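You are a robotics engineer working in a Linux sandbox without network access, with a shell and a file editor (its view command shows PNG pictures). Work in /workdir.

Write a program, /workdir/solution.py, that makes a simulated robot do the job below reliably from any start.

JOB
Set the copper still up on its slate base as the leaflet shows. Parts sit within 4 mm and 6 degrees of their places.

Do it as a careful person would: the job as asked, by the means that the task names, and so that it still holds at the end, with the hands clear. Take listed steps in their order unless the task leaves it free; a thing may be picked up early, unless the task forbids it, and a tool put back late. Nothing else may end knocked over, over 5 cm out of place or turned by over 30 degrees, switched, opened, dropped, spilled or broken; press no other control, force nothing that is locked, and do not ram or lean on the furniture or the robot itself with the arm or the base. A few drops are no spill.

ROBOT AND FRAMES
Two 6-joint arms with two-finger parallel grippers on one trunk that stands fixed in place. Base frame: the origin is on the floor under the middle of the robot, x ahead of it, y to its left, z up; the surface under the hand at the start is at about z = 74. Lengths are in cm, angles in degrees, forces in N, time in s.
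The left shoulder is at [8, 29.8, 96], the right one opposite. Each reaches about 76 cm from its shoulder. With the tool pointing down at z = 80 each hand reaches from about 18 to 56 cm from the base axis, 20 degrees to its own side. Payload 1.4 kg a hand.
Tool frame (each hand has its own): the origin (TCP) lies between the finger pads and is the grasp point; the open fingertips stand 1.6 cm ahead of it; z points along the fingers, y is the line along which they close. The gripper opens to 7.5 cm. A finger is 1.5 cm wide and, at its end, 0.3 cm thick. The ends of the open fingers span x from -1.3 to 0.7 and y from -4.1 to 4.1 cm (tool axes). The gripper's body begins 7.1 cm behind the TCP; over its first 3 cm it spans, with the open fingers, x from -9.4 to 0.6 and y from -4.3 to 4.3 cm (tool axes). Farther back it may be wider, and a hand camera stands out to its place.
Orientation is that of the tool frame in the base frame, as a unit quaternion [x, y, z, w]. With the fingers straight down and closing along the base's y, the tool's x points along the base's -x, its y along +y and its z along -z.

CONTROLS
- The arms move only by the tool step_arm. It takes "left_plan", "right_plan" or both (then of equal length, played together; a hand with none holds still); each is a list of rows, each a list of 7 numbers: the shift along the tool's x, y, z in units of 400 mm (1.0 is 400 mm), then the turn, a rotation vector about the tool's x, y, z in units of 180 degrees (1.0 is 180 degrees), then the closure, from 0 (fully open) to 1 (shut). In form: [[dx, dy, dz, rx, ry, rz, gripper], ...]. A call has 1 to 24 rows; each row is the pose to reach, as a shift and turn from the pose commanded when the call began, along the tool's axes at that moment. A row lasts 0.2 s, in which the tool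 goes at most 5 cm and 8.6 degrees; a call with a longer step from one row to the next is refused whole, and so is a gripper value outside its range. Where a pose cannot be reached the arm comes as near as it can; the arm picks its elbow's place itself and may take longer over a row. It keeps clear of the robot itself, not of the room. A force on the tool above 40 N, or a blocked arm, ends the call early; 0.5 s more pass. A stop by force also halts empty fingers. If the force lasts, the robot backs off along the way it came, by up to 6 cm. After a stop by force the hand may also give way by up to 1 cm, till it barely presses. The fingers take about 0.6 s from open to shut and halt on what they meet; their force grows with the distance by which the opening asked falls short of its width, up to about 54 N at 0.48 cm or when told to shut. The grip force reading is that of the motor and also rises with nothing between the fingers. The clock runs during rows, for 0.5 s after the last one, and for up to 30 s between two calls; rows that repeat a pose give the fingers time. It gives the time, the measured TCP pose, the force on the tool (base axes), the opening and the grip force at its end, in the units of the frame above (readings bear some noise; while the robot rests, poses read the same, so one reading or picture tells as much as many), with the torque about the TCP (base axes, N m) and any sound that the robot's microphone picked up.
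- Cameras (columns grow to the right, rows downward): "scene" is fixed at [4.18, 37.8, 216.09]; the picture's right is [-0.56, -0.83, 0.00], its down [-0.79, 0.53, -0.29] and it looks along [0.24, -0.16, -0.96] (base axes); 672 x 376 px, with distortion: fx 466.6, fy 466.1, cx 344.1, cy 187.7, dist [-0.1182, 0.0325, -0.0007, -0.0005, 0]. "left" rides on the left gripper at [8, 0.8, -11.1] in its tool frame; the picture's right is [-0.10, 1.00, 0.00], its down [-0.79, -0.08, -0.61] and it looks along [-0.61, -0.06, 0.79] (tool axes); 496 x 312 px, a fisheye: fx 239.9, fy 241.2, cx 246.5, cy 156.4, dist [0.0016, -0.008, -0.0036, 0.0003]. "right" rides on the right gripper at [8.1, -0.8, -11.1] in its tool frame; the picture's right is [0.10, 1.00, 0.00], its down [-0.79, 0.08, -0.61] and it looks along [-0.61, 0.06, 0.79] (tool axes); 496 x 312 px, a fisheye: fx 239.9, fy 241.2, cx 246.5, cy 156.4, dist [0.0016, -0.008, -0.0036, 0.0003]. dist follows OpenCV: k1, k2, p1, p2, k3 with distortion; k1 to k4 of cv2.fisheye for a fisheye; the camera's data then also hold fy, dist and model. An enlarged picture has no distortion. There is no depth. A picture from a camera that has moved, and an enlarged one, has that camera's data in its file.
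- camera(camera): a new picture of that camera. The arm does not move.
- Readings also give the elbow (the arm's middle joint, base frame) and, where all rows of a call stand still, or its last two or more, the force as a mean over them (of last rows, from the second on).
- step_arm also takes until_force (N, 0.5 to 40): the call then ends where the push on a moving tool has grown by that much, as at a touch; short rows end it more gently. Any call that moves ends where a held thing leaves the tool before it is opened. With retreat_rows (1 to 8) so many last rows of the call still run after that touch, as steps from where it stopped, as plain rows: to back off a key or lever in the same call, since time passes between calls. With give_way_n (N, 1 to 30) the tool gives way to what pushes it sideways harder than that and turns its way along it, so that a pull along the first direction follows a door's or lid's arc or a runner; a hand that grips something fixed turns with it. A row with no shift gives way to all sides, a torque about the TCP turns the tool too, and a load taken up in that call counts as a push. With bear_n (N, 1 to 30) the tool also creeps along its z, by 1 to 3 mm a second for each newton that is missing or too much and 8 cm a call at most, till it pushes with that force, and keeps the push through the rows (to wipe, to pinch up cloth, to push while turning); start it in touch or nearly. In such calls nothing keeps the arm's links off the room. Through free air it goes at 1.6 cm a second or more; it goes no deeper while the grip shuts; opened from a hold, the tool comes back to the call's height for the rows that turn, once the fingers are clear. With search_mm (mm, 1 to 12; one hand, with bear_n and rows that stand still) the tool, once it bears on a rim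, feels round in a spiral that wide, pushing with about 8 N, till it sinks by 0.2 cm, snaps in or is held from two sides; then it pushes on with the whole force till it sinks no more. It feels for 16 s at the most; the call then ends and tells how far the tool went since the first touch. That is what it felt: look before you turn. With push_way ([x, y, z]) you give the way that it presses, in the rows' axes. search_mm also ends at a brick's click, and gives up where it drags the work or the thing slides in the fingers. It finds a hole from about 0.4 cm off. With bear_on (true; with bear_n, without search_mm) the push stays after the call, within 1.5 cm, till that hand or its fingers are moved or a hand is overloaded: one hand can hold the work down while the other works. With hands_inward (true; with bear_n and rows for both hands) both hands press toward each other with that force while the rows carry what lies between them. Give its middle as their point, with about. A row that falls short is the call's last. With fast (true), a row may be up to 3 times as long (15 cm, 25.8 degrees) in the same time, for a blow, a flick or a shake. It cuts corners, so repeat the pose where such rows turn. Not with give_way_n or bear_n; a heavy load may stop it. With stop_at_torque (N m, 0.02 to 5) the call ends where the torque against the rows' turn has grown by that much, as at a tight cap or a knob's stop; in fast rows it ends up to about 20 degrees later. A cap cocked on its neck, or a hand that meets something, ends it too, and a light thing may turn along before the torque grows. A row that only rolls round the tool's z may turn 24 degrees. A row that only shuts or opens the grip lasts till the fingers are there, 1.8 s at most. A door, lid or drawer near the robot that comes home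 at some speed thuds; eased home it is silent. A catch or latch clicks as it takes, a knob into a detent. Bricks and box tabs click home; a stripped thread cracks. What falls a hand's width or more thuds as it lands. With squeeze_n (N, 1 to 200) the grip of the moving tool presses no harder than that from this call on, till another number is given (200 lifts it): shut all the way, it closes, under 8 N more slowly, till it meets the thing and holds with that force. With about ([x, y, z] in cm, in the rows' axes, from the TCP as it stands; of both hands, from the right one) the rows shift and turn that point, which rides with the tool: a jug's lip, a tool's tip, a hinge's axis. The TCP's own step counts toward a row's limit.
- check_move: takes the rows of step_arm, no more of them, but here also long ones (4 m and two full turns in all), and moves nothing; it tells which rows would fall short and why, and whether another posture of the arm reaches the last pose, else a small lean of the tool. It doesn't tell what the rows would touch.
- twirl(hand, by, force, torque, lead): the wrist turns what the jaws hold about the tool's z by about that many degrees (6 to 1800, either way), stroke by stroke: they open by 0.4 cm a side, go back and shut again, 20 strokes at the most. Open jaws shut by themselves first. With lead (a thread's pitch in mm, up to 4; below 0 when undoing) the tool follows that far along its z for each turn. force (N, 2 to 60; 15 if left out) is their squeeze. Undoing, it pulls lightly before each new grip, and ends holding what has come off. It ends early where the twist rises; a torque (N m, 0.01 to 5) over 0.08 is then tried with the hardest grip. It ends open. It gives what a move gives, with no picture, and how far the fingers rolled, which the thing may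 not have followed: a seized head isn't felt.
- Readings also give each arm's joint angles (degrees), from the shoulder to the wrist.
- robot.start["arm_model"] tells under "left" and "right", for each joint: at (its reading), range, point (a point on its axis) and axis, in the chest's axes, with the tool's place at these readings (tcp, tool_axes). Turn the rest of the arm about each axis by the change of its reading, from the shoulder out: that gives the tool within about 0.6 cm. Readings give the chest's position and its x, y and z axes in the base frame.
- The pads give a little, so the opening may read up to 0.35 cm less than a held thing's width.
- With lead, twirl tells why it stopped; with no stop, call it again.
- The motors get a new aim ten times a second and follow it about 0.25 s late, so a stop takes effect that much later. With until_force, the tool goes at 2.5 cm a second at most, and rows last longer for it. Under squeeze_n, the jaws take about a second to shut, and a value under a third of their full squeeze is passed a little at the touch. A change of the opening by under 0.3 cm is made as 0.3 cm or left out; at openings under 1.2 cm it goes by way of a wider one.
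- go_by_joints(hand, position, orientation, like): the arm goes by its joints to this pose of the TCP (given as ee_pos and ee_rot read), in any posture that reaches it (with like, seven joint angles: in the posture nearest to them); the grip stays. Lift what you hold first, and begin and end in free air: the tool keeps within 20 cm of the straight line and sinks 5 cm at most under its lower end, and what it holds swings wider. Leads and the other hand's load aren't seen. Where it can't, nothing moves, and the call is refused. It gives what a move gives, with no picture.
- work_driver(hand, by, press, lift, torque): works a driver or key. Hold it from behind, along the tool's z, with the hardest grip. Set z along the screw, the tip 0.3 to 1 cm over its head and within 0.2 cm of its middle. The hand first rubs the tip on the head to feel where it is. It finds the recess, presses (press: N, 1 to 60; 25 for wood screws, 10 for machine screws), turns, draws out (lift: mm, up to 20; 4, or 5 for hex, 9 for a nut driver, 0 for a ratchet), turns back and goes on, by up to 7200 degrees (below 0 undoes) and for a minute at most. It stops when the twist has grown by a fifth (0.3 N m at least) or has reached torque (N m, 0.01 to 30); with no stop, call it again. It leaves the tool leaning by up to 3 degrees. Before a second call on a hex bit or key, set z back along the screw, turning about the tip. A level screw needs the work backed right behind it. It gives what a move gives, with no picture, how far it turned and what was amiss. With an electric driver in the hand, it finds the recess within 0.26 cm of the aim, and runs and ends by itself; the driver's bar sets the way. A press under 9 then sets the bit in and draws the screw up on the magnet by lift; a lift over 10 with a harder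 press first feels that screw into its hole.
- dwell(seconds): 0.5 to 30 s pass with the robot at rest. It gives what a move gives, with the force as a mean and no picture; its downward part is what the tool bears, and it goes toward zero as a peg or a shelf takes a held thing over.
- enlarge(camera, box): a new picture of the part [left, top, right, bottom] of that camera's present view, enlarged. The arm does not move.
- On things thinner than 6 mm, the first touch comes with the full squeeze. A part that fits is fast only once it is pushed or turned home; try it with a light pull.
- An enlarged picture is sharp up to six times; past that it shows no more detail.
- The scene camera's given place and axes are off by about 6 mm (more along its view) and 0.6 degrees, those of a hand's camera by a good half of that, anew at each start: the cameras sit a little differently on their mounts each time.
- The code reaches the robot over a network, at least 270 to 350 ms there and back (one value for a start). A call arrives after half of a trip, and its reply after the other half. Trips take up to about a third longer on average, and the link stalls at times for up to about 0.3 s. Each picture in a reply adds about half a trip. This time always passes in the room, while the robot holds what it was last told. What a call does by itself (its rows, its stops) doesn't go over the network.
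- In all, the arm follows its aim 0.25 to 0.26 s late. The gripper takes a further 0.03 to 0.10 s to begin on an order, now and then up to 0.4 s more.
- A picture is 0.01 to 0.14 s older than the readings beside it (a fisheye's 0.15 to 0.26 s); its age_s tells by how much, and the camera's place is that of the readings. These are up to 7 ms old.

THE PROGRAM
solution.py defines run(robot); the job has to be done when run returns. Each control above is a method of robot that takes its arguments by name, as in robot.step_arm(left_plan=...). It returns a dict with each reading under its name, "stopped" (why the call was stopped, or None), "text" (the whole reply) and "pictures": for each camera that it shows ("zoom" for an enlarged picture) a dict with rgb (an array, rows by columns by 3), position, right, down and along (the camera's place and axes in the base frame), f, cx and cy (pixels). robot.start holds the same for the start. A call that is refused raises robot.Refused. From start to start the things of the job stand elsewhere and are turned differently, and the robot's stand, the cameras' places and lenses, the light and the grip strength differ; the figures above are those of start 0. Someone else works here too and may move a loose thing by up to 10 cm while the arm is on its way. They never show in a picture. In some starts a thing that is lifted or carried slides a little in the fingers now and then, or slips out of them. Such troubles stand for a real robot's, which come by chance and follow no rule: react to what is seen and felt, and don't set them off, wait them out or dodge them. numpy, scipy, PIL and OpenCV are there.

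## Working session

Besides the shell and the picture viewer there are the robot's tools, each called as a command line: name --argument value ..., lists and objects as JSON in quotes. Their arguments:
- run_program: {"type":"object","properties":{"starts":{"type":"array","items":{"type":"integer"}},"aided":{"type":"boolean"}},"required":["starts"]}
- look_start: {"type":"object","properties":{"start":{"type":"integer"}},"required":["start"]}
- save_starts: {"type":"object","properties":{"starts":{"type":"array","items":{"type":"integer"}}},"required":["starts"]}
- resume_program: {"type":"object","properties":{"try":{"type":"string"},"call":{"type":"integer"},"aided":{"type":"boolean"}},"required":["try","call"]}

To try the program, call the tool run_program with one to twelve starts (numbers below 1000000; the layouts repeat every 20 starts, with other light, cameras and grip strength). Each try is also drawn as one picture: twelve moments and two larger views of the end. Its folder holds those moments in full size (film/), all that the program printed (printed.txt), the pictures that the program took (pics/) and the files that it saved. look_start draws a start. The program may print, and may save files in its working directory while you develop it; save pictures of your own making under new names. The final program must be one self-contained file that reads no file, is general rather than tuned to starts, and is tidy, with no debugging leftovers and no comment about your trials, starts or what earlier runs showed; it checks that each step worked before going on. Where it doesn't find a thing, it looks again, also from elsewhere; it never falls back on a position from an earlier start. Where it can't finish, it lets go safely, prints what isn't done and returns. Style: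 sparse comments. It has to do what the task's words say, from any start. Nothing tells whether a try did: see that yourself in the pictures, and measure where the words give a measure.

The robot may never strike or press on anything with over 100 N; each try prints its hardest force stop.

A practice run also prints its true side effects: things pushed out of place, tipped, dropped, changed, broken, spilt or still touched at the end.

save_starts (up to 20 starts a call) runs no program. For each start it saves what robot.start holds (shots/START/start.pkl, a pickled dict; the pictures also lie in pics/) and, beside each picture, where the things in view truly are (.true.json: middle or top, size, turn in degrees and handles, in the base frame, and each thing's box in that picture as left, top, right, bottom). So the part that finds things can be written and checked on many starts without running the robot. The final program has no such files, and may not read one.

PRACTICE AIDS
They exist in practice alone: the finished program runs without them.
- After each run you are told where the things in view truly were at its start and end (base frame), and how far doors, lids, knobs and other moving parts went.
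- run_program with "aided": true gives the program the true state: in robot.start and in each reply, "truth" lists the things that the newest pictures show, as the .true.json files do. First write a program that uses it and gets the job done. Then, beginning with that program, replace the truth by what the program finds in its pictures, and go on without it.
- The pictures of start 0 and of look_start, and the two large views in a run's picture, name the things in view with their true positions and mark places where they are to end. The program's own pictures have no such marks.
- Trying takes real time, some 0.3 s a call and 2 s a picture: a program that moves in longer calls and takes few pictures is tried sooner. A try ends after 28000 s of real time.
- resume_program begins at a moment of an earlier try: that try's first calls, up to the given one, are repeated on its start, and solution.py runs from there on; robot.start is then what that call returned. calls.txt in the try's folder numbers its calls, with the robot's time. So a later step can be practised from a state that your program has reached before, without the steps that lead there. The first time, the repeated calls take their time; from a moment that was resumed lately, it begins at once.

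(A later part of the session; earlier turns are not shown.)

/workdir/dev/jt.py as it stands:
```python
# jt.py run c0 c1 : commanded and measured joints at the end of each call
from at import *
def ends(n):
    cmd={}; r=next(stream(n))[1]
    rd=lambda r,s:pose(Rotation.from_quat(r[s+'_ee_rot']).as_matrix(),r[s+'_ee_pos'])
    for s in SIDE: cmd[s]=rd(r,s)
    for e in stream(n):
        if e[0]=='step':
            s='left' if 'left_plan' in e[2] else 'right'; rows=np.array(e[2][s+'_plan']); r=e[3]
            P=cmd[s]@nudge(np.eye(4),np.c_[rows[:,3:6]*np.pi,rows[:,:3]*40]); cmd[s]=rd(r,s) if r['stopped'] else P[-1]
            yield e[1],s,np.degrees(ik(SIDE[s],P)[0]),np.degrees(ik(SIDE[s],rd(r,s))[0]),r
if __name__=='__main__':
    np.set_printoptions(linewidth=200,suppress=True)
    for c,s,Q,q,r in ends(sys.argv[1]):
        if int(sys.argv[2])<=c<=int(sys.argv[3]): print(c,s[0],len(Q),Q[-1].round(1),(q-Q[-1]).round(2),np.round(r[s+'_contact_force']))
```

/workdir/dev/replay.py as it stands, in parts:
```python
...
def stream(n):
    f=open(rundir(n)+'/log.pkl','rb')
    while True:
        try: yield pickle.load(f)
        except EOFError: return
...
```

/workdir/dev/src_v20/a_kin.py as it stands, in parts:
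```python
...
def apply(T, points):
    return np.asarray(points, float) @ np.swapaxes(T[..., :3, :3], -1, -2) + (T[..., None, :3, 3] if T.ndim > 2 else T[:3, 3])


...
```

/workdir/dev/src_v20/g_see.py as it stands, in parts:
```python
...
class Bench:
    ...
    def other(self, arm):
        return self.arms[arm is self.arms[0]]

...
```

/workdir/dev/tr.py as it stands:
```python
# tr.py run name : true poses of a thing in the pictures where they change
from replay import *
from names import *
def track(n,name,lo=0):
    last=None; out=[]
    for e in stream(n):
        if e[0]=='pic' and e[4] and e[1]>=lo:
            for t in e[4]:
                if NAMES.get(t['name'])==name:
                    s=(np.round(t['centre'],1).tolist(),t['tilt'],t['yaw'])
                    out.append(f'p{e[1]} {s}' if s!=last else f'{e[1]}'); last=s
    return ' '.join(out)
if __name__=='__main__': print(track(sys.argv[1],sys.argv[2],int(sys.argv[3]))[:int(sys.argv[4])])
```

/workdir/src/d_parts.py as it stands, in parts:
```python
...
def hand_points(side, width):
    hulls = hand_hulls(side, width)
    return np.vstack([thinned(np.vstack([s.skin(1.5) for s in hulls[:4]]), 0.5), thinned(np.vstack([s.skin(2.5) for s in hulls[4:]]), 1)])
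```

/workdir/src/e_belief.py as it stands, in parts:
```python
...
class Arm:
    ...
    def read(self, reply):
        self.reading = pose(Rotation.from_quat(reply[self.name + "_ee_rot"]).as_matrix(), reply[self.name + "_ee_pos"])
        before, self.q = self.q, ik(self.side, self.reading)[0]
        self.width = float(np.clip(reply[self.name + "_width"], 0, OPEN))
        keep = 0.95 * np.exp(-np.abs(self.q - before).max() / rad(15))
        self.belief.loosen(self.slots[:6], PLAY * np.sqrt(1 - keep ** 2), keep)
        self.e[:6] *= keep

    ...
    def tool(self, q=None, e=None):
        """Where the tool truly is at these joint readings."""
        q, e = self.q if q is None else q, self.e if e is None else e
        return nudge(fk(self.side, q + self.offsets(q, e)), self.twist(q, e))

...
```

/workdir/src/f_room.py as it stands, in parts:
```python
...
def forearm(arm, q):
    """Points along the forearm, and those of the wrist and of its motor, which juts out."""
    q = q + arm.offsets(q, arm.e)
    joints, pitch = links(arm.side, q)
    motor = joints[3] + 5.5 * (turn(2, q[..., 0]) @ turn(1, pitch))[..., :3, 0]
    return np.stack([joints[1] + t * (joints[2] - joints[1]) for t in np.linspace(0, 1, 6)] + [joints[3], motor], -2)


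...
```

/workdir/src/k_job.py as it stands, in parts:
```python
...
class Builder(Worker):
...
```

```bash
cd /workdir/dev; python3 jt.py 18.56 550 564 | grep " r "; python3 jt.py 21.86 375 391 | grep " r "; cat > bl2.py <<'E'
from at import *
from scipy.spatial import cKDTree
n,side,c=sys.argv[1],sys.argv[2],int(sys.argv[3]); last=None
for e in stream(n):
    if e[0]=='state': st=e[2]; last=e[2] if e[2]['arm']==side else last
    if e[0]=='step' and e[1]==c:
        r=e[3]; b=Builder(type('R',(),dict(start=next(stream(n))[1]))); arm=b.arms[side=='right']; arm.read(r); arm.e=last['e']; o=b.other(arm); o.read(r)
        print('tool',arm.tool()[:3,3].round(1),'z',arm.tool()[:3,2].round(2),'x',arm.tool()[:3,0].round(2),'other',o.tool()[:3,3].round(0)); print(forearm(arm,arm.q).round(0).tolist())
        H=apply(arm.tool(),hand_points(arm.side,7.5)); print('hand box',H.min(0).round(0),H.max(0).round(0))
        for m,T in st['things'].items():
            t=cKDTree(apply(T,SHAPES[m].skin)); a,f=t.query(H)[0],t.query(forearm(arm,arm.q))[0]
            if a.min()<4 or f.min()<10: print(m,T[:3,3].round(1),'hand',a.min().round(1),hand_points(arm.side,7.5)[a.argmin()].round(1),'fore',f.round(1))
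E
python3 bl2.py 18.56 right 552;python3 bl2.py 18.56 right 557; python3 bl2.py 21.86 right 385; ls ../runs/021_start86/film; sed -n '379p;385p' ../runs/021_start86/calls.txt
```

```text
550 r 17 [ 30.8  22.2 102.2 -21.5  27.   63.2] [-0.34 -0.15 -0.17  0.2   0.1   0.07] [0. 0. 0.]
551 r 11 [ 32.6  18.2 104.  -19.6  25.2  62.7] [-0.94  0.31  0.01 -0.21 -1.2   0.33] [ 3. -1.  1.]
552 r 12 [ 34.6  14.5 105.3 -17.4  23.3  62.1] [-1.8   0.98  0.33  1.14 -2.9   0.84] [ 0. -4. -3.]
553 r 12 [ 34.6  13.2 101.2 -11.9  23.3  62.1] [-1.51  1.12  1.48  2.21 -2.58  0.86] [ 1. -5. -5.]
554 r 12 [34.6 12.4 96.4 -6.4 23.3 62.1] [-1.65  1.45  1.73  3.75 -2.69  1.29] [ 1. -5. -5.]
555 r 12 [34.6 12.1 91.1 -0.7 23.3 62.1] [-1.68  1.6   2.03  4.65 -2.92  1.47] [-4. -7. -9.]
556 r 12 [34.6 12.4 85.   5.  23.3 62.1] [-1.63  1.27  2.24  5.53 -2.97  1.66] [-1. -6. -6.]
557 r 12 [34.6 13.2 78.2 11.  23.3 62.1] [-1.73  2.11  2.57  6.75 -3.15  2.21] [ 1. -6. -8.]
561 r 2 [34.6 13.2 78.2 11.  23.3 62.1] [-0.13  0.72  0.93  0.88 -0.77  0.61] [ 0. -0. -2.]
562 r 14 [ -0.8  15.7 104.6   7.1  30.9  36.9] [ 0.11 -0.4  -0.61 -0.09 -0.14  0.83] [ 1. -1.  2.]
563 r 13 [ -2.8  38.4 102.6  -5.9  32.   33.4] [ 0.08 -0.82  0.65  0.12 -0.19  0.2 ] [-1. -0. -0.]
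375 r 19 [ 46.8  36.6 104.6 -22.9  21.9  11.4] [-0.49 -0.1  -0.06  0.2   0.24 -0.06] [-3. -2.  1.]
377 r 8 [ 47.   37.5 104.4 -23.3  22.   11.2] [-0.47  0.61 -0.07  0.23  0.34 -0.12] [ 0.  0. -0.]
379 r 15 [ 47.1  43.3 105.4 -30.3  21.9  11.1] [-0.06 -3.51 -1.72  1.01 -0.35 -2.14] [-3. -1. 12.]
381 r 8 [ 46.8  43.9 105.7 -30.6  21.9  11.5] [ 0.64 -3.4  -1.94 -2.95  0.62 -2.72] [-4.  1. 13.]
383 r 8 [ 46.4  44.1 106.  -30.4  21.8  11.8] [ 0.93 -3.56 -2.23 -3.63  0.87 -2.73] [-4.  1. 13.]
385 r 8 [ 46.2  44.4 106.4 -30.2  21.6  12. ] [ 1.12 -3.62 -2.63 -4.02  0.98 -2.84] [-4.  2. 13.]
387 r 2 [ 46.2  44.4 106.4 -30.2  21.6  12. ] [ 1.03 -3.6  -2.69 -3.92  1.11 -2.71] [-3.  2. 14.]
388 r 2 [ 46.2  44.4 106.4 -30.2  21.6  12. ] [ 1.   -3.65 -2.63 -3.98  0.98 -2.51] [-4.  1. 14.]
389 r 2 [ 46.2  44.4 106.4 -30.2  21.6  12. ] [ 0.98 -3.64 -2.67 -3.9   0.92 -2.43] [-4.  1. 13.]
390 r 13 [ 46.9  37.6 103.6 -27.1  22.6  11.7] [-0.6   1.51  0.59 -0.78 -0.23 -0.68] [-3. -2. -2.]
391 r 13 [ 46.7  35.9 102.6 -26.7  22.   10.5] [-0.47  0.64  0.27 -0.39  0.47 -0.22] [ 0. -1.  1.]
tool [ 51.7   2.2 104.9] z [ 0.56  0.78 -0.27] x [ 0.57 -0.6  -0.56] other [ 43.   8. 107.]
[[14.0, -25.0, 121.0], [18.0, -22.0, 120.0], [22.0, -20.0, 118.0], [26.0, -17.0, 117.0], [30.0, -14.0, 115.0], [34.0, -12.0, 114.0], [40.0, -8.0, 112.0], [41.0, -7.0, 117.0]]
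hand box [ 35. -14. 101.] [ 55.   4. 118.]
tool [ 51.1   1.8 112.4] z [ 0.52  0.75 -0.41] x [ 0.51 -0.66 -0.56] other [ 45.   9. 110.]
[[14.0, -25.0, 121.0], [18.0, -22.0, 122.0], [22.0, -19.0, 123.0], [26.0, -17.0, 123.0], [30.0, -14.0, 124.0], [35.0, -11.0, 125.0], [40.0, -7.0, 122.0], [42.0, -6.0, 126.0]]
hand box [ 35. -14. 109.] [ 55.   4. 126.]
tool [41.5 16.1 86.6] z [ 0.32  0.88 -0.36] x [-0.1  -0.35 -0.93] other [ 27.  51. 105.]
[[19.0, -16.0, 116.0], [22.0, -13.0, 113.0], [24.0, -10.0, 109.0], [27.0, -7.0, 106.0], [29.0, -5.0, 103.0], [32.0, -2.0, 99.0], [37.0, 3.0, 97.0], [38.0, 5.0, 102.0]]
hand box [32. -1. 81.] [ 46.  19. 100.]
00_0s.png
01_53s.png
02_110s.png
03_194s.png
04_320s.png
05_503s.png
06_694s.png
07_913s.png
08_1133s.png
09_1393s.png
10_1716s.png
11_2107s.png
379 866.0 s step_arm
385 875.3 s step_arm
```

```bash
cd /workdir; ls; wc -l src/*; ls dev | head -100; cat dev/build.sh
```

```text
dev
pics
runs
shots
solution.py
src
start0
   123 src/a_kin.py
   164 src/b_solids.py
   142 src/c_match.py
   190 src/d_parts.py
   252 src/e_belief.py
   100 src/f_room.py
   176 src/g_see.py
   294 src/h_find.py
   222 src/i_plan.py
   245 src/j_move.py
   225 src/k_job.py
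  2133 total
a.png
an1.py
an2.py
an3.py
at.py
b.png
b1.pkl
b1.py
b2.py
b3.py
bl.py
bl2.py
build.sh
c.png
c1.py
cl.py
col.py
cov.py
dry.sh
ds.py
ds2.py
ds3.py
e1.py
e10.py
e2.py
e3.py
e4.py
e5.py
e6.py
e7.py
e8.py
e9.py
f1.pkl
f1.py
f2.py
f3.py
fake.py
fc.py
fd1.py
fd2.py
fd3.py
fing.py
fk7.py
fk8.py
fl2.py
flips.py
fs.py
geo.py
h1.py
h2.py
id.py
jt.py
k1.py
k2.py
k3.pkl
k3.py
kin.py
km.py
leaf.png
leaf.py
lf.py
lg.py
mv.py
names.py
ops.py
ov.py
ov0.png
ov1.png
ov2.png
ov3.png
p1.py
p2.py
pl.py
pl2.py
pl3.py
plot.py
r13.py
r_new.pkl
r_old.pkl
reach.py
rec.py
rect.py
refilter.py
refine.py
reg.py
regs.py
replay.py
rt.py
scale.py
shapes0.py
sheet.py
slide.py
slips.py
src_v14
src_v16
src_v17
src_v18
src_v20
sub.py
sum.sh
#!/bin/bash
# build.sh last_module_letter extra files...   (no extra files: final build, all dev lines dropped)
cd /workdir/src; last=$1; shift
if [ $# -gt 0 ]; then pat='^(from|import) .*  # dev$'; else pat='  # dev$'; fi
(for f in [a-$last]_*.py; do grep -Ev "$pat" $f; done; for f in "$@"; do echo; echo; grep -Ev "$pat" /workdir/dev/$f; done) > /workdir/solution.py
python3 -c "import ast;ast.parse(open('/workdir/solution.py').read())" && wc -l /workdir/solution.py
```

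```bash
cd /workdir/src; cat a_kin.py e_belief.py
```

```text
"""Sets up the copper still: finds the parts by their outlines and seats each under camera guidance."""
from contextlib import suppress
from functools import cached_property, lru_cache
from itertools import product

import cv2
import numpy as np
from scipy.spatial import ConvexHull
from scipy.spatial.transform import Rotation

cv2.setNumThreads(1)
rad = np.radians
norm = np.linalg.norm
UP = np.array([0.0, 0.0, 1.0])
TABLE = 74.0
HOOK = []  # dev
def note(*a): [h(*a) for h in HOOK]  # dev


# ---------------------------------------------------------------- poses (4 x 4, cm)

def unit(v):
    v = np.asarray(v, float)
    return v / np.maximum(norm(v, axis=-1, keepdims=True), 1e-12)


def shift(v):
    v = np.asarray(v, float)
    T = np.zeros(v.shape[:-1] + (4, 4)) + np.eye(4)
    T[..., :3, 3] = v
    return T


def turn(axis, angle):
    T = shift(np.zeros(np.shape(angle) + (3,)))
    j, k = (axis + 1) % 3, (axis + 2) % 3
    T[..., j, j] = T[..., k, k] = np.cos(angle)
    T[..., k, j] = np.sin(angle)
    T[..., j, k] = -np.sin(angle)
    return T


def pose(R, p):
    T = shift(p)
    T[..., :3, :3] = R
    return T


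def inv(T):
    R = np.swapaxes(T[..., :3, :3], -1, -2)
    return pose(R, -(R @ T[..., :3, 3:])[..., 0])


def apply(T, points):
    return np.asarray(points, float) @ np.swapaxes(T[..., :3, :3], -1, -2) + (T[..., None, :3, 3] if T.ndim > 2 else T[:3, 3])


def nudge(T, twist):
    """T turned about its own origin by twist[:3] and shifted by twist[3:], both in the outer axes."""
    twist = np.asarray(twist, float)
    return pose(Rotation.from_rotvec(twist[..., :3]).as_matrix() @ T[..., :3, :3], T[..., :3, 3] + twist[..., 3:])


def gap(A, B):
    """The twist that nudges A onto B."""
    R = B[..., :3, :3] @ np.swapaxes(A[..., :3, :3], -1, -2)
    return np.concatenate([Rotation.from_matrix(R).as_rotvec(), B[..., :3, 3] - A[..., :3, 3]], -1)


def spin_of(T):
    """The turn about z that is nearest to T's."""
    return turn(2, np.arctan2(T[1, 0], T[0, 0]))


def angle(a, b):
    return np.degrees(np.arccos(np.clip((unit(a) * unit(b)).sum(-1), -1, 1)))


# ---------------------------------------------------------------- arm kinematics

SIDE = {"left": 1.0, "right": -1.0}
UPPER, FORE, FORE_UP, LINK = 26.4, np.hypot(24.5, 6.0), np.arctan2(6.0, 24.5), 7.4
WRIST = np.array([-4.4, 0.0, -16.63])
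FLIP = np.diag([-1.0, 1.0, -1.0, 1.0])
Q_LO = rad([-140, -88, 14, -88, -88, -118])
Q_HI = rad([140, 118, 175, 88, 88, 118])


def aim(heading, tilt):
    """The tool leaning by tilt from straight down toward heading, its fingers closing level."""
    return turn(2, heading) @ turn(1, -np.asarray(tilt, float)) @ FLIP


def links(side, q):
    """Shoulder, elbow and the two wrist joints, and the pitch of the link between these."""
    a, q2, q4, q5 = np.moveaxis(q, -1, 0)[:4]
    fore = q2 + q4 - np.pi / 2
    pitch = fore + q5 - np.pi / 2
    r = np.cumsum([2 + 0 * a, UPPER * np.sin(q2), FORE * np.cos(FORE_UP - fore), -LINK * np.sin(pitch)], 0)
    z = np.cumsum([96 + 0 * a, UPPER * np.cos(q2), FORE * np.sin(FORE_UP - fore), -LINK * np.cos(pitch)], 0)
    return np.stack([6 + r * np.cos(a), 30 * side + r * np.sin(a), z], -1), pitch


def fk(side, q):
    points, pitch = links(side, q)
    R = turn(2, q[..., 0]) @ turn(1, pitch) @ turn(0, q[..., 4]) @ turn(2, q[..., 5]) @ FLIP
    return shift(points[3]) @ R @ shift(-WRIST)


def ik(side, T):
    """Joints for a tool pose, and the stretch (cm) that is left in the arm."""
    w = T[..., :3, 3] + T[..., :3, :3] @ WRIST - [6, 30 * side, 96]
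    a = np.arctan2(w[..., 1], w[..., 0])
    M = turn(2, -a) @ T @ FLIP
    pitch = np.arctan2(M[..., 0, 2], M[..., 2, 2])
    r = np.hypot(w[..., 0], w[..., 1]) - 2 + LINK * np.sin(pitch)
    z = w[..., 2] + LINK * np.cos(pitch)
    d = np.hypot(r, z)
    bend = np.arccos(np.clip((d * d - UPPER ** 2 - FORE ** 2) / (2 * UPPER * FORE), -1, 1))
    q2 = np.arctan2(r, z) - np.arctan2(FORE * np.sin(bend), UPPER + FORE * np.cos(bend))
    q4 = bend + FORE_UP
    return np.stack([a, q2, q4, pitch - q2 - q4 + np.pi, -np.arcsin(np.clip(M[..., 1, 2], -1, 1)),
                     np.arctan2(M[..., 1, 0], M[..., 1, 1])], -1), UPPER + FORE - d
from d_parts import *  # dev


# ---------------------------------------------------------------- what is known, and how well
# One Kalman filter holds the errors of both arms and the poses of all things.

def carry(origin, to):
    """Turns a twist about one point into the same motion about another."""
    x, y, z = to - origin
    M = np.eye(6)
    M[3:, :3] = [[0, z, -y], [-z, 0, x], [y, -x, 0]]
    return M


def both(T):
    return np.kron(np.eye(2), T[:3, :3])


def doubt(tilt, yaw, level, height):
    return np.array([rad(tilt), rad(tilt), rad(yaw), level, level, height])


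class Belief:
    def __init__(self):
        self.P, self.members = np.zeros((0, 0)), []

    def add(self, member, sigma):
        self.members.append(member)
        self.P = np.pad(self.P, (0, len(sigma))) + np.diag(np.r_[np.zeros(len(self.P)), sigma] ** 2)
        return np.arange(len(self.P) - len(sigma), len(self.P))

    def loosen(self, slots, sigma, keep=1.0):
        self.P[slots] *= keep
        self.P[:, slots] *= keep
        self.P[slots, slots] += np.square(sigma)

    def derive(self, slots, J):
        self.P[slots] = J @ self.P
        self.P[:, slots] = self.P @ J.T

    def tie(self, thing, support, T, sigma):
        """Takes it as known that a thing lies at T in its support's axes."""
        self.correct(lambda: relative(support.frame(), thing.frame()), Match(T, H=np.diag(sigma ** -2.0), b=np.zeros(6)), 0)

    def rows(self, slots, J):
        full = np.zeros((6, len(self.P)))
        full[:, slots] = J
        return full

    def correct(self, predict, match, floor):
        """predict() gives a pose and its derivative by the state; match is the evidence on that pose."""
        total = np.zeros(len(self.P))
        for _ in range(2):
            T, J = predict()
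            PJ = self.P @ J.T
            gain = PJ @ np.linalg.inv(np.eye(6) + match.H @ (J @ PJ + floor))
            step = gain @ (match.b + match.H @ (gap(T, match.T) + J @ total)) - total
            total += step
            for member in self.members:
                member.absorb(step[member.slots])
        self.P -= gain @ match.H @ PJ.T
        self.P = (self.P + self.P.T) / 2


class Thing:
    """Its pose T is in the room's axes, or in the tool's while an arm holds it."""

    def __init__(self, belief, name, shape):
        self.belief, self.name, self.shape = belief, name, shape
        self.T, self.holder, self.known = np.eye(4), None, False
        self.slots = belief.add(self, np.zeros(6))

    def absorb(self, twist):
        self.T = nudge(self.T, twist)

    def put(self, T, sigma):
        self.T, self.holder, self.known = T, None, True
        self.belief.loosen(self.slots, sigma, keep=0)

    def loosen(self, sigma):
        self.belief.loosen(self.slots, sigma)

    def pass_to(self, arm):
        """From now on it goes with this arm, or with the room if there is none."""
        self.T, J = relative(arm.frame(arm.tool), self.frame()) if arm else self.frame()
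        self.belief.derive(self.slots, J)
        (arm or self.holder).load, self.holder = arm and self, arm

    @property
    def world(self):
        return self.holder.tool() @ self.T if self.holder else self.T

    @property
    def middle(self):
        return apply(self.world, self.shape.middle)

    def frame(self):
        if not self.holder:
            return self.T, self.belief.rows(self.slots, np.eye(6))
        tool, J = self.holder.frame(self.holder.tool)
        T = tool @ self.T
        return T, carry(tool[:3, 3], T[:3, 3]) @ J + self.belief.rows(self.slots, both(tool))


def relative(frame, other):
    """The other frame seen from the first, with its derivative by the state."""
    (A, JA), (B, JB) = frame, other
    return inv(A) @ B, both(A).T @ (JB - carry(A[:3, 3], B[:3, 3]) @ JA)


# ---------------------------------------------------------------- arms

PLAY = rad([0.2, 0.2, 0.2, 0.2, 0.25, 0.25])
ERRORS = np.r_[PLAY, rad([1.5, 3, 3, 3, 3, 3]),     # play and zero offset of each joint
               rad([1, 1, 1]), 0.5, 0.5, 0.5,       # the hand's twist in the arm's plane
               0.6, 0.6, 0.6, rad([1, 1]),          # the shoulder's place, sag with reach
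               rad([0.4, 0.4, 0.4]), 0.25, 0.25, 0.7]  # the camera on its mount
SHAKE = rad([0.4, 0.0, -0.85, 1.0, 0.75, 0.7])


class Stopped(Exception):
    """A step could not be carried through."""


def camera_pose(shot):
    return pose(Rotation.from_matrix(np.transpose([shot["right"], shot["down"], shot["along"]])).as_matrix(), shot["position"])


class Arm:
    def __init__(self, robot, belief, name):
        self.robot, self.belief, self.name, self.side = robot, belief, name, SIDE[name]
        self.e = np.zeros(len(ERRORS))
        self.slots = belief.add(self, ERRORS)
        self.q = np.zeros(6)
        self.read(robot.start)
        self.command, self.droop, self.trust = self.reading, np.zeros(6), 0
        self.closure, self.squeeze, self.load, self.span = 0.0, 25.0, None, 0.0
        self.aligned = self.onlooking = False
        self.failures = []
        self.lens = robot.start["pictures"][name]
        self.mount = inv(self.reading) @ camera_pose(self.lens)

    def read(self, reply):
        self.reading = pose(Rotation.from_quat(reply[self.name + "_ee_rot"]).as_matrix(), reply[self.name + "_ee_pos"])
        before, self.q = self.q, ik(self.side, self.reading)[0]
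        self.width = float(np.clip(reply[self.name + "_width"], 0, OPEN))
        keep = 0.95 * np.exp(-np.abs(self.q - before).max() / rad(15))
        self.belief.loosen(self.slots[:6], PLAY * np.sqrt(1 - keep ** 2), keep)
        self.e[:6] *= keep

    def absorb(self, change):
        self.e = self.e + change

    def offsets(self, q, e):
        sag = np.stack([np.sin(q[..., 1]) - 0.5, np.sin(q[..., 1] + q[..., 2]) - 0.8], -1) * e[..., 21:23]
        return e[..., :6] + e[..., 6:12] + sag @ np.eye(6)[1:3]

    def twist(self, q, e):
        R = turn(2, q[..., 0])[..., :3, :3]
        return np.concatenate([(R @ e[..., 12:15, None])[..., 0], (R @ e[..., 15:18, None])[..., 0] + e[..., 18:21]], -1)

    def tool(self, q=None, e=None):
        """Where the tool truly is at these joint readings."""
        q, e = self.q if q is None else q, self.e if e is None else e
        return nudge(fk(self.side, q + self.offsets(q, e)), self.twist(q, e))

    def camera(self, q=None, e=None):
        return self.tool(q, e) @ self.mount @ nudge(np.eye(4), (self.e if e is None else e)[..., 23:])

    def frame(self, of):
        T = of()
        return T, self.belief.rows(self.slots, gap(T, of(e=self.e + 1e-4 * np.eye(len(self.e)))).T / 1e-4)

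    def solve(self, T):
        """The joint readings at which the tool is truly at T, and the room (degrees) left to the nearest limit."""
        q = ik(self.side, T)[0]
        q, stretch = ik(self.side, nudge(T, -self.twist(q - self.offsets(q, self.e), self.e)))
        q = q - self.offsets(q - self.offsets(q, self.e), self.e)
        room = np.degrees(np.minimum(q - Q_LO - rad([0, 0, 12, 0, 0, 0]), Q_HI - q).min(-1))
        return q, np.minimum(room, (stretch - 0.25) * 8)

    def play(self, Q):
        """Sends the arm through these joint readings, one to a row."""
        poses = fk(self.side, np.asarray(Q) + self.droop)
        for chunk in np.array_split(poses, -(-len(poses) // 24)):
            step = gap(np.eye(4), inv(self.command) @ chunk)
            rows = np.column_stack([step[:, 3:] / 40, step[:, :3] / np.pi, np.full(len(step), self.closure)])
            try:
                reply = self.robot.step_arm(**{self.name + "_plan": rows.tolist()}, squeeze_n=self.squeeze)
            except self.robot.Refused as refusal:
                raise Stopped(str(refusal)) from refusal
            self.read(reply)
            self.command = chunk[-1]
            if reply["stopped"]:
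                self.command, self.droop = self.reading, np.zeros(6)
                raise Stopped(reply["stopped"])

    @property
    def aimed(self):
        return ik(self.side, self.command)[0] - self.droop

    def rows_to(self, start, goal, pace):
        steps = np.abs(gap(*(fk(self.side, np.linspace(start, goal, 21))[k:k + 20] for k in (0, 1))))
        n = int(30 * max(norm(steps[:, 3:], axis=1).max() / 4.6, norm(steps[:, :3], axis=1).max() / rad(8)) / pace) + 1
        t = np.arange(1, n + 1) / n
        return start + np.outer(t - 0.5 * np.sin(2 * np.pi * t) / (2 * np.pi), goal - start)

    def eased(self, Q, start=0):
        """The rows from start on, with the shoulder led by its friction and a fading shake of the other joints."""
        Q = np.vstack([Q, np.tile(Q[-1], (6, 1))])
        k = np.arange(len(Q))
        way = Q[-1, 1] - (Q[start - 1, 1] if start else self.q[1])
        reach = norm(fk(self.side, Q[-1])[:2, 3] - [6, 30 * self.side])
        Q[start:-1, 1] += np.tanh(way / rad(0.1)) * rad(0.35 + 0.009 * reach)
        return Q + np.outer((k >= start) * (-1) ** k * np.minimum(1, k[::-1] / 5), SHAKE)

    def follow(self, path, settle=False):
        path = [self.aimed, *path]
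        Q = np.vstack([self.rows_to(a, b, 0.7 if self.load else 1) for a, b in zip(path, path[1:])])
        self.trust, self.onlooking = 0, False
        self.play(self.eased(np.vstack([Q, Q[-1:]]), len(Q)) if settle else np.vstack([Q, Q[-1:]]))

    def glide(self, goal, speed=0.5):
        """Moves the tool along a straight line and lets it settle there."""
        start = self.tool(self.aimed)
        twist = gap(start, goal)
        n = int(max(norm(twist[3:]) / speed, norm(twist[:3]) / rad(3))) + 1
        Q, room = self.solve(nudge(start, np.outer(np.arange(1, n + 1) / n, twist)))
        if room[-1] < -1.5:
            raise Stopped("out of reach")
        self.play(self.eased(Q))

    def learn(self):
        """Notes how far the arm, hanging free, has come to rest off its aim."""
        self.trust = min(self.trust + 1, 3)
        self.droop = self.droop + (self.aimed - self.q).clip(-rad(0.8), rad(0.8)) / (self.trust + 0.5)

    def grip(self, width, squeeze=25.0):
        self.closure, self.squeeze = float(np.clip(1 - width / OPEN, 0, 1)), squeeze
        self.play([self.aimed] * 2)

    def enlarge(self, points):
        """A picture of the part of the camera's view that holds these points."""
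        X = apply(inv(self.camera()), points)
        u = unit(X[:, :2]) * np.arctan2(norm(X[:, :2], axis=1), X[:, 2])[:, None] * self.lens["f"]
        u = u + [self.lens["cx"], self.lens["cy"]]
        size = np.array(self.lens["rgb"].shape[1::-1])
        low = np.clip(u.min(0), 0, size - 60)
        high = np.clip(u.max(0), low + 60, size)
        shot = self.robot.enlarge(camera=self.name, box=[int(v) for v in (*low, *high)])["pictures"]["zoom"]
        self.q = ik(self.side, camera_pose(shot) @ inv(self.mount))[0]
        return Picture(shot)
```

```bash
cd /workdir/src; cat f_room.py g_see.py
```

```text
from e_belief import *  # dev


# ---------------------------------------------------------------- keeping clear

CELL, CORNER, CELLS = 0.5, np.array([0.0, -90.0]), (220, 360)
MARGINS = ((0.5, 0.3), (1.2, 0.8), (2.5, 2.5))
HIT = 100.0
HIGH = rad([0, -10, 85, 70, 0, 0])
BALL = np.array([[0, 0, -1], [.8, 0, -.6], [-.8, 0, -.6], [0, .8, -.6], [0, -.8, -.6]])


def cell(points):
    i = ((points[..., :2] - CORNER) / CELL + 0.5).astype(int)
    return i[..., 0].clip(0, CELLS[0] - 1), i[..., 1].clip(0, CELLS[1] - 1)


def cover(grid, cloud, value):
    corners = cv2.convexHull(((cloud[:, 1::-1] - CORNER[::-1]) / CELL * 16).astype(np.int32))
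    return cv2.fillConvexPoly(grid, corners, float(value), cv2.LINE_8, 4)


def disc(radius):
    return cv2.getStructuringElement(cv2.MORPH_ELLIPSE, (2 * round(radius / CELL) + 1,) * 2)


def forearm(arm, q):
    """Points along the forearm, and those of the wrist and of its motor, which juts out."""
    q = q + arm.offsets(q, arm.e)
    joints, pitch = links(arm.side, q)
    motor = joints[3] + 5.5 * (turn(2, q[..., 0]) @ turn(1, pitch))[..., :3, 0]
    return np.stack([joints[1] + t * (joints[2] - joints[1]) for t in np.linspace(0, 1, 6)] + [joints[3], motor], -2)


class Room:
    """How high things stand over each spot of the table, widened by three margins, and where the other arm is."""

    def __init__(self, ground, clouds, other_arm):
        self.other_arm, tops = other_arm, np.zeros(CELLS, np.float32)
        for cloud in sorted(clouds, key=lambda c: c[:, 2].max()):
            cover(tops, cloud, cloud[:, 2].max())
        self.tops = np.maximum(tops, ground)
        self.maps = [cv2.dilate(self.tops, disc(aside)) + above for aside, above in MARGINS]

    def crowding(self, points):
        """0 where a set of points is well clear, a little where it is near, HIT or more where it touches."""
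        i, j = cell(points)
        depth = [(m[i, j] - points[..., 2]).max(-1).clip(0) for m in self.maps]
        return (depth[0] > 0) * (HIT + depth[0]) + 3 * depth[1].clip(0, 1) + 0.4 * depth[2].clip(0, 2.5)

    def grazing(self, points):
        """The crowding of fingertips that may go right up to things."""
        depth = (self.tops[cell(points)] - points[..., 2]).max(-1)
        return HIT * (depth > -0.05) + self.crowding(points).clip(None, 7)

    def arm_crowding(self, arm, q, points):
        held = apply(arm.tool(q), points)
        x, y, z = np.moveaxis(held, -1, 0)
        robot = np.minimum(np.maximum(x - 17, z - 97), np.hypot(x - 6, y - 30 * arm.side) - 11).min(-1)
        underside = (forearm(arm, q)[..., None, :] + 4.5 * BALL).reshape(q.shape[:-1] + (-1, 3))
        points = np.concatenate([held, underside], -2)
        for centre in self.other_arm:
            robot = np.minimum(robot, norm(points[..., ::3, :] - centre, axis=-1).min(-1) - 7)
        return self.crowding(points) + HIT * (robot < 0) + 0.5 * (2 - robot).clip(0)

    def route(self, arm, goal, points, rng):
        """Joint waypoints from where the arm is to the goal; detours lead upward."""
        start = arm.aimed
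        ends = self.arm_crowding(arm, np.array([start, goal]), points)

        def cost(path):
            total = 0.0
            for k, (a, b) in enumerate(zip(path, path[1:])):
                length = np.abs(b - a) @ [45, 35, 30, 15, 12, 6]
                t = np.linspace(0, 1, int(length / 1.5) + 3)[1:-1]
                crowd = self.arm_crowding(arm, a + np.outer(t, b - a), points)
                if k == 0 and ends[0] >= HIT:
                    crowd[(t * length < 5) & (crowd <= ends[0] + 0.3)] = 5
                total += crowd.sum() + 0.06 * length + 0.3
            return total

        def raised(q, toward_high):
            up, bend, pitch = rng.uniform([0, -.4, -.15], [.7, .7, .3]) * rng.uniform(0.15, 1)
            if toward_high:
                q = q + rng.uniform(0.2, 1) * (HIGH - q) * [0, 1, 1, 1, 1, 0]
                up, bend, pitch = rng.normal(0, 0.05, 3)
            return (q + [rng.normal(0, 0.05), -up, bend, up - bend - pitch, 0, 0]).clip(Q_LO + rad(16), Q_HI - rad(2))

        best = [start, goal]
        least = cost(best)
        enough = 0.06 * np.abs(goal - start) @ [45, 35, 30, 15, 12, 6] + 2 + 1.5 * ends.clip(0, 5).sum()
        for k in range(150):
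            if least < enough or (k >= 40 and least < HIT):
                break
            path = [start, *[raised(start + t * (goal - start), k % 4 == 3) for t in
                             ([rng.uniform()] if k % 3 == 0 else [rng.uniform(0, .25), rng.uniform(.75, 1)])], goal]
            least, best = min((least, best), (cost(path), path), key=lambda c: c[0])
        if least >= HIT:
            raise Stopped("no clear way")
        return best[1:]
from f_room import *  # dev


SLIDE = np.array([rad(1), rad(6), rad(1), 0.3, 0.03, 0.3])
BULK = [[0, 0, -2], [8, 0, -11], [-4, 0, -9], [-4, 0, -18]]


def ball(centre, radius):
    return centre + radius * unit([[x, y, z] for x in (-1, 0, 1) for y in (-1, 0, 1) for z in (-1, 0, 1)])


def way_out(tool):
    """Upward as far as that leaves the pads in their planes, and backward where these lie flat."""
    y, z = tool[..., :3, 1], tool[..., :3, 2]
    return unit(UP - y * y[..., 2:] - 6 * z * y[..., 2:] ** 4)


class Bench:
    """The arms, the things on the table, and looking at them."""

    def __init__(self, robot):
        self.belief, self.rng = Belief(), np.random.default_rng(0)
        self.arms = [Arm(robot, self.belief, name) for name in SIDE]
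        self.things = {name: Thing(self.belief, name, shape) for name, shape in SHAPES.items()}
        self.seated, self.ignored = set(), []
        self.sites, self.hints, self.looked, self.tried, self.footing = {}, [], [], [], []

    def other(self, arm):
        return self.arms[arm is self.arms[0]]

    def room(self, arm=None, without=()):
        clouds = [apply(t.world, s.corners) for t in self.things.values()
                  if t.known and t.holder is not (arm or self) and t not in (*without, *self.ignored) for s in t.shape.solids]
        other = self.other(arm)
        return Room(TABLE + (0 if all(self.things[name].known for name in STEPS) else 10.5), clouds,
                    np.vstack([apply(other.tool(), BULK), forearm(other, other.q)]) if arm else [])

    def body(self, arm):
        points = hand_points(arm.side, round(arm.width * 2) / 2)
        return np.vstack([points, apply(arm.load.T, arm.load.shape.corners[::3])]) if arm.load else points

    def travel(self, arm, q, settle=False):
        arm.follow(self.room(arm).route(arm, q, self.body(arm), self.rng), settle)

    def park(self, arm):
        q = arm.solve(shift([27, 50 * arm.side, 105]) @ aim(0.8 * arm.side, 0.35))[0]
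        if np.abs(q - arm.q).max() > rad(10):
            self.travel(arm, q)

    def make_room(self, arm):
        """Gets the other arm out of this one's way."""
        try:
            self.park(self.other(arm))
        except Stopped:
            self.park(arm)
            self.park(self.other(arm))

    def withdraw(self, arm):
        """Raises the hand till it is clear of everything, drawing it back where it can't go straight up."""
        room = self.room(arm)
        for k in range(9):
            if room.arm_crowding(arm, arm.aimed, self.body(arm)) < HIT:
                return
            tool = arm.tool(arm.aimed)
            goals = shift(2.5 * unit((way_out(tool) if k < 2 else UP) - np.outer([0, 0.5, 1.5, 9], tool[:3, 2]))) @ tool
            try:
                arm.glide(goals[np.argmax(arm.solve(goals)[1].clip(None, 0))])
            except Stopped:
                continue

    def vantage(self, arm, target, distance, elevation, across=np.zeros(3)):
        """The joints for a pose from which the camera sees the target past the fingers."""
        n = 700
        azimuth = np.arctan2(target[1] - 30 * arm.side, target[0] - 6)
        heading = azimuth + rad(self.rng.uniform(-95, 95, n))
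        steep, off = np.clip(elevation + self.rng.normal(0, 10, n), 2, 88), self.rng.uniform(8, 22, n)
        far = distance * np.exp(self.rng.normal(0.05, 0.2, n))
        T = aim(heading, rad(52.4 + off - steep))
        sight = np.column_stack([np.cos(heading), np.sin(heading), 0 * heading]) * np.cos(rad(steep))[:, None] - np.outer(np.sin(rad(steep)), UP)
        T[:, :3, 3] = target - far[:, None] * sight - T[:, :3, :3] @ arm.mount[:3, 3]
        q, room = arm.solve(T)
        cost = np.abs(steep - elevation) / 8 + 6 * np.abs(np.log(far / distance)) + np.abs(q - arm.q).max(1)
        cost += 5 * (sight @ across) ** 2
        for point, before in self.looked:
            cost += 1.5 * (norm(point - target) < 8) * (norm(T[:, :3, 3] - before, axis=1) < 0.45 * distance)
        apart = norm(apply(T, BULK)[:, :, None] - apply(self.other(arm).tool(), BULK), axis=3).min((1, 2))
        ok = np.flatnonzero((room > 3) & (apart > 15))
        ok = ok[np.argsort(cost[ok])[:80]]
        if not len(ok):
            raise Stopped("no place to look from")
        room = self.room(arm)
        line = target - np.linspace(5.5, far[ok], 20).T[..., None] * sight[ok, None]
        cost = cost[ok] + 2 * room.arm_crowding(arm, q[ok], self.body(arm)) + 3 * (room.tops[cell(line)] > line[..., 2]).any(1)
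        best = ok[cost.argmin()]
        self.looked = self.looked[-5:] + [(target, T[best, :3, 3])]
        return q[best]

    def blockers(self, arm, but=None):
        back = inv(arm.camera())
        found = [(t.shape, back @ t.world) for t in self.things.values() if t.known and t is not but]
        return found + [(hand(round(a.width, 1), 0.1), back @ a.tool()) for a in self.arms]

    def fit(self, arm, picture, thing, extra=None):
        """The thing's best match near where it is believed to be."""
        T, J = relative(arm.frame(arm.camera), thing.frame())
        cov = J @ self.belief.P @ J.T + self.floor(thing.shape, T)
        if extra is not None:
            R = both(inv(arm.camera()) @ (thing.holder.tool() if thing.holder else np.eye(4)))
            cov = cov + R @ np.diag(np.square(extra)) @ R.T
        return picture.fit(thing.shape, T, cov, self.blockers(arm, thing))

    @staticmethod
    def floor(shape, T):
        """The errors of a match that more edge points don't remove."""
        middle = apply(T, shape.middle)
        M = carry(middle, T[:3, 3])
        cov = np.diag([rad(0.3)] * 3 + [0.015] * 3) ** 2
        cov[3:, 3:] += np.outer(middle, middle) * (0.001 + 0.008 / shape.radius) ** 2
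        return M @ cov @ M.T

    def accept(self, arm, thing, match):
        self.belief.correct(lambda: relative(arm.frame(arm.camera), thing.frame()), match, self.floor(thing.shape, match.T))

    def gauge(self, arm):
        """Finds where the camera sits on the hand from the look of the open fingers."""
        def predict():
            return relative(arm.frame(arm.camera), arm.frame(arm.tool))
        picture = arm.enlarge(apply(arm.tool(), [[0, y, z] for y in (-5.5, 5.5) for z in (-4, 3)]))
        T, cov = predict()[0], np.diag([0.005] * 3 + [0.3] * 3) ** 2
        match = max((picture.fit(FINGERTIPS, nudge(T, [0, 0, 0, 0, 0, d]), cov) for d in np.arange(-2, 2.1, 0.5)), key=lambda m: m.score)
        note("gauge", arm.name, match.score)  # dev
        if match.score > 0.7:
            self.belief.correct(predict, match, self.floor(FINGERTIPS, T))
        return match.score > 0.7

    def see(self, arm, picture, thing, keen=True):
        """Matches a thing where it is believed to be, or, if keen, somewhat off. None if it is hardly in view."""
        match = self.fit(arm, picture, thing)
        if match.count < 120:
            return None
        first = match.score  # dev
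        steady = thing.name in self.seated
        if keen and match.score < (0.38 if steady else 0.62):
            extra = 2 * SLIDE if thing.holder else doubt(3, 6, 0.7, 0.4)
            wide = self.fit(arm, picture, thing, extra)
            if wide.score > max(match.score + 0.08, 0.6 if steady else 0.5):
                match = wide
                thing.loosen(extra)
        note("see", thing.name, first, match.score, match.count)  # dev
        if match.score > (0.38 if keen else 0.5):
            self.accept(arm, thing, match)
        return match.score > 0.38

    def relock(self, arm):
        """Searches for the pose of a part that has shifted far in the fingers."""
        part, before, tries = arm.load, arm.load.T, []
        picture = arm.enlarge(ball(part.middle, part.shape.radius + 4))
        for twist in self.rng.normal(0, [.15, .4, .15, .7, .05, .7], (50, 6)):
            part.T = nudge(shift(PAD), twist) @ shift(-PAD) @ before
            match = self.fit(arm, picture, part, SLIDE)
            tries.append((match.score * (match.count > 120), part.T))
        score, T = max(tries, key=lambda t: t[0])
        note("relock", part.name, score)  # dev
        part.T = T if score > 0.45 else before
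        part.loosen(SLIDE)
        self.regard(arm, picture, [part], part.middle)

    def regard(self, arm, picture, main, focus, within=16):
        """Matches the main things and those around the focus, the nearest first. Tells which are seen."""
        def distance(thing):
            return norm(apply(thing.world, thing.shape.skin) - focus, axis=1).min()
        around = [t for t in self.things.values() if t.known and t.name != "leaflet" and (t in main or distance(t) < within)]
        around.sort(key=lambda t: (not t.holder, t.name == "base", distance(t)))
        seen = {thing: self.see(arm, picture, thing, thing in main and thing.name != "base") for thing in around}
        note("looked", self, arm)  # dev
        return seen
```

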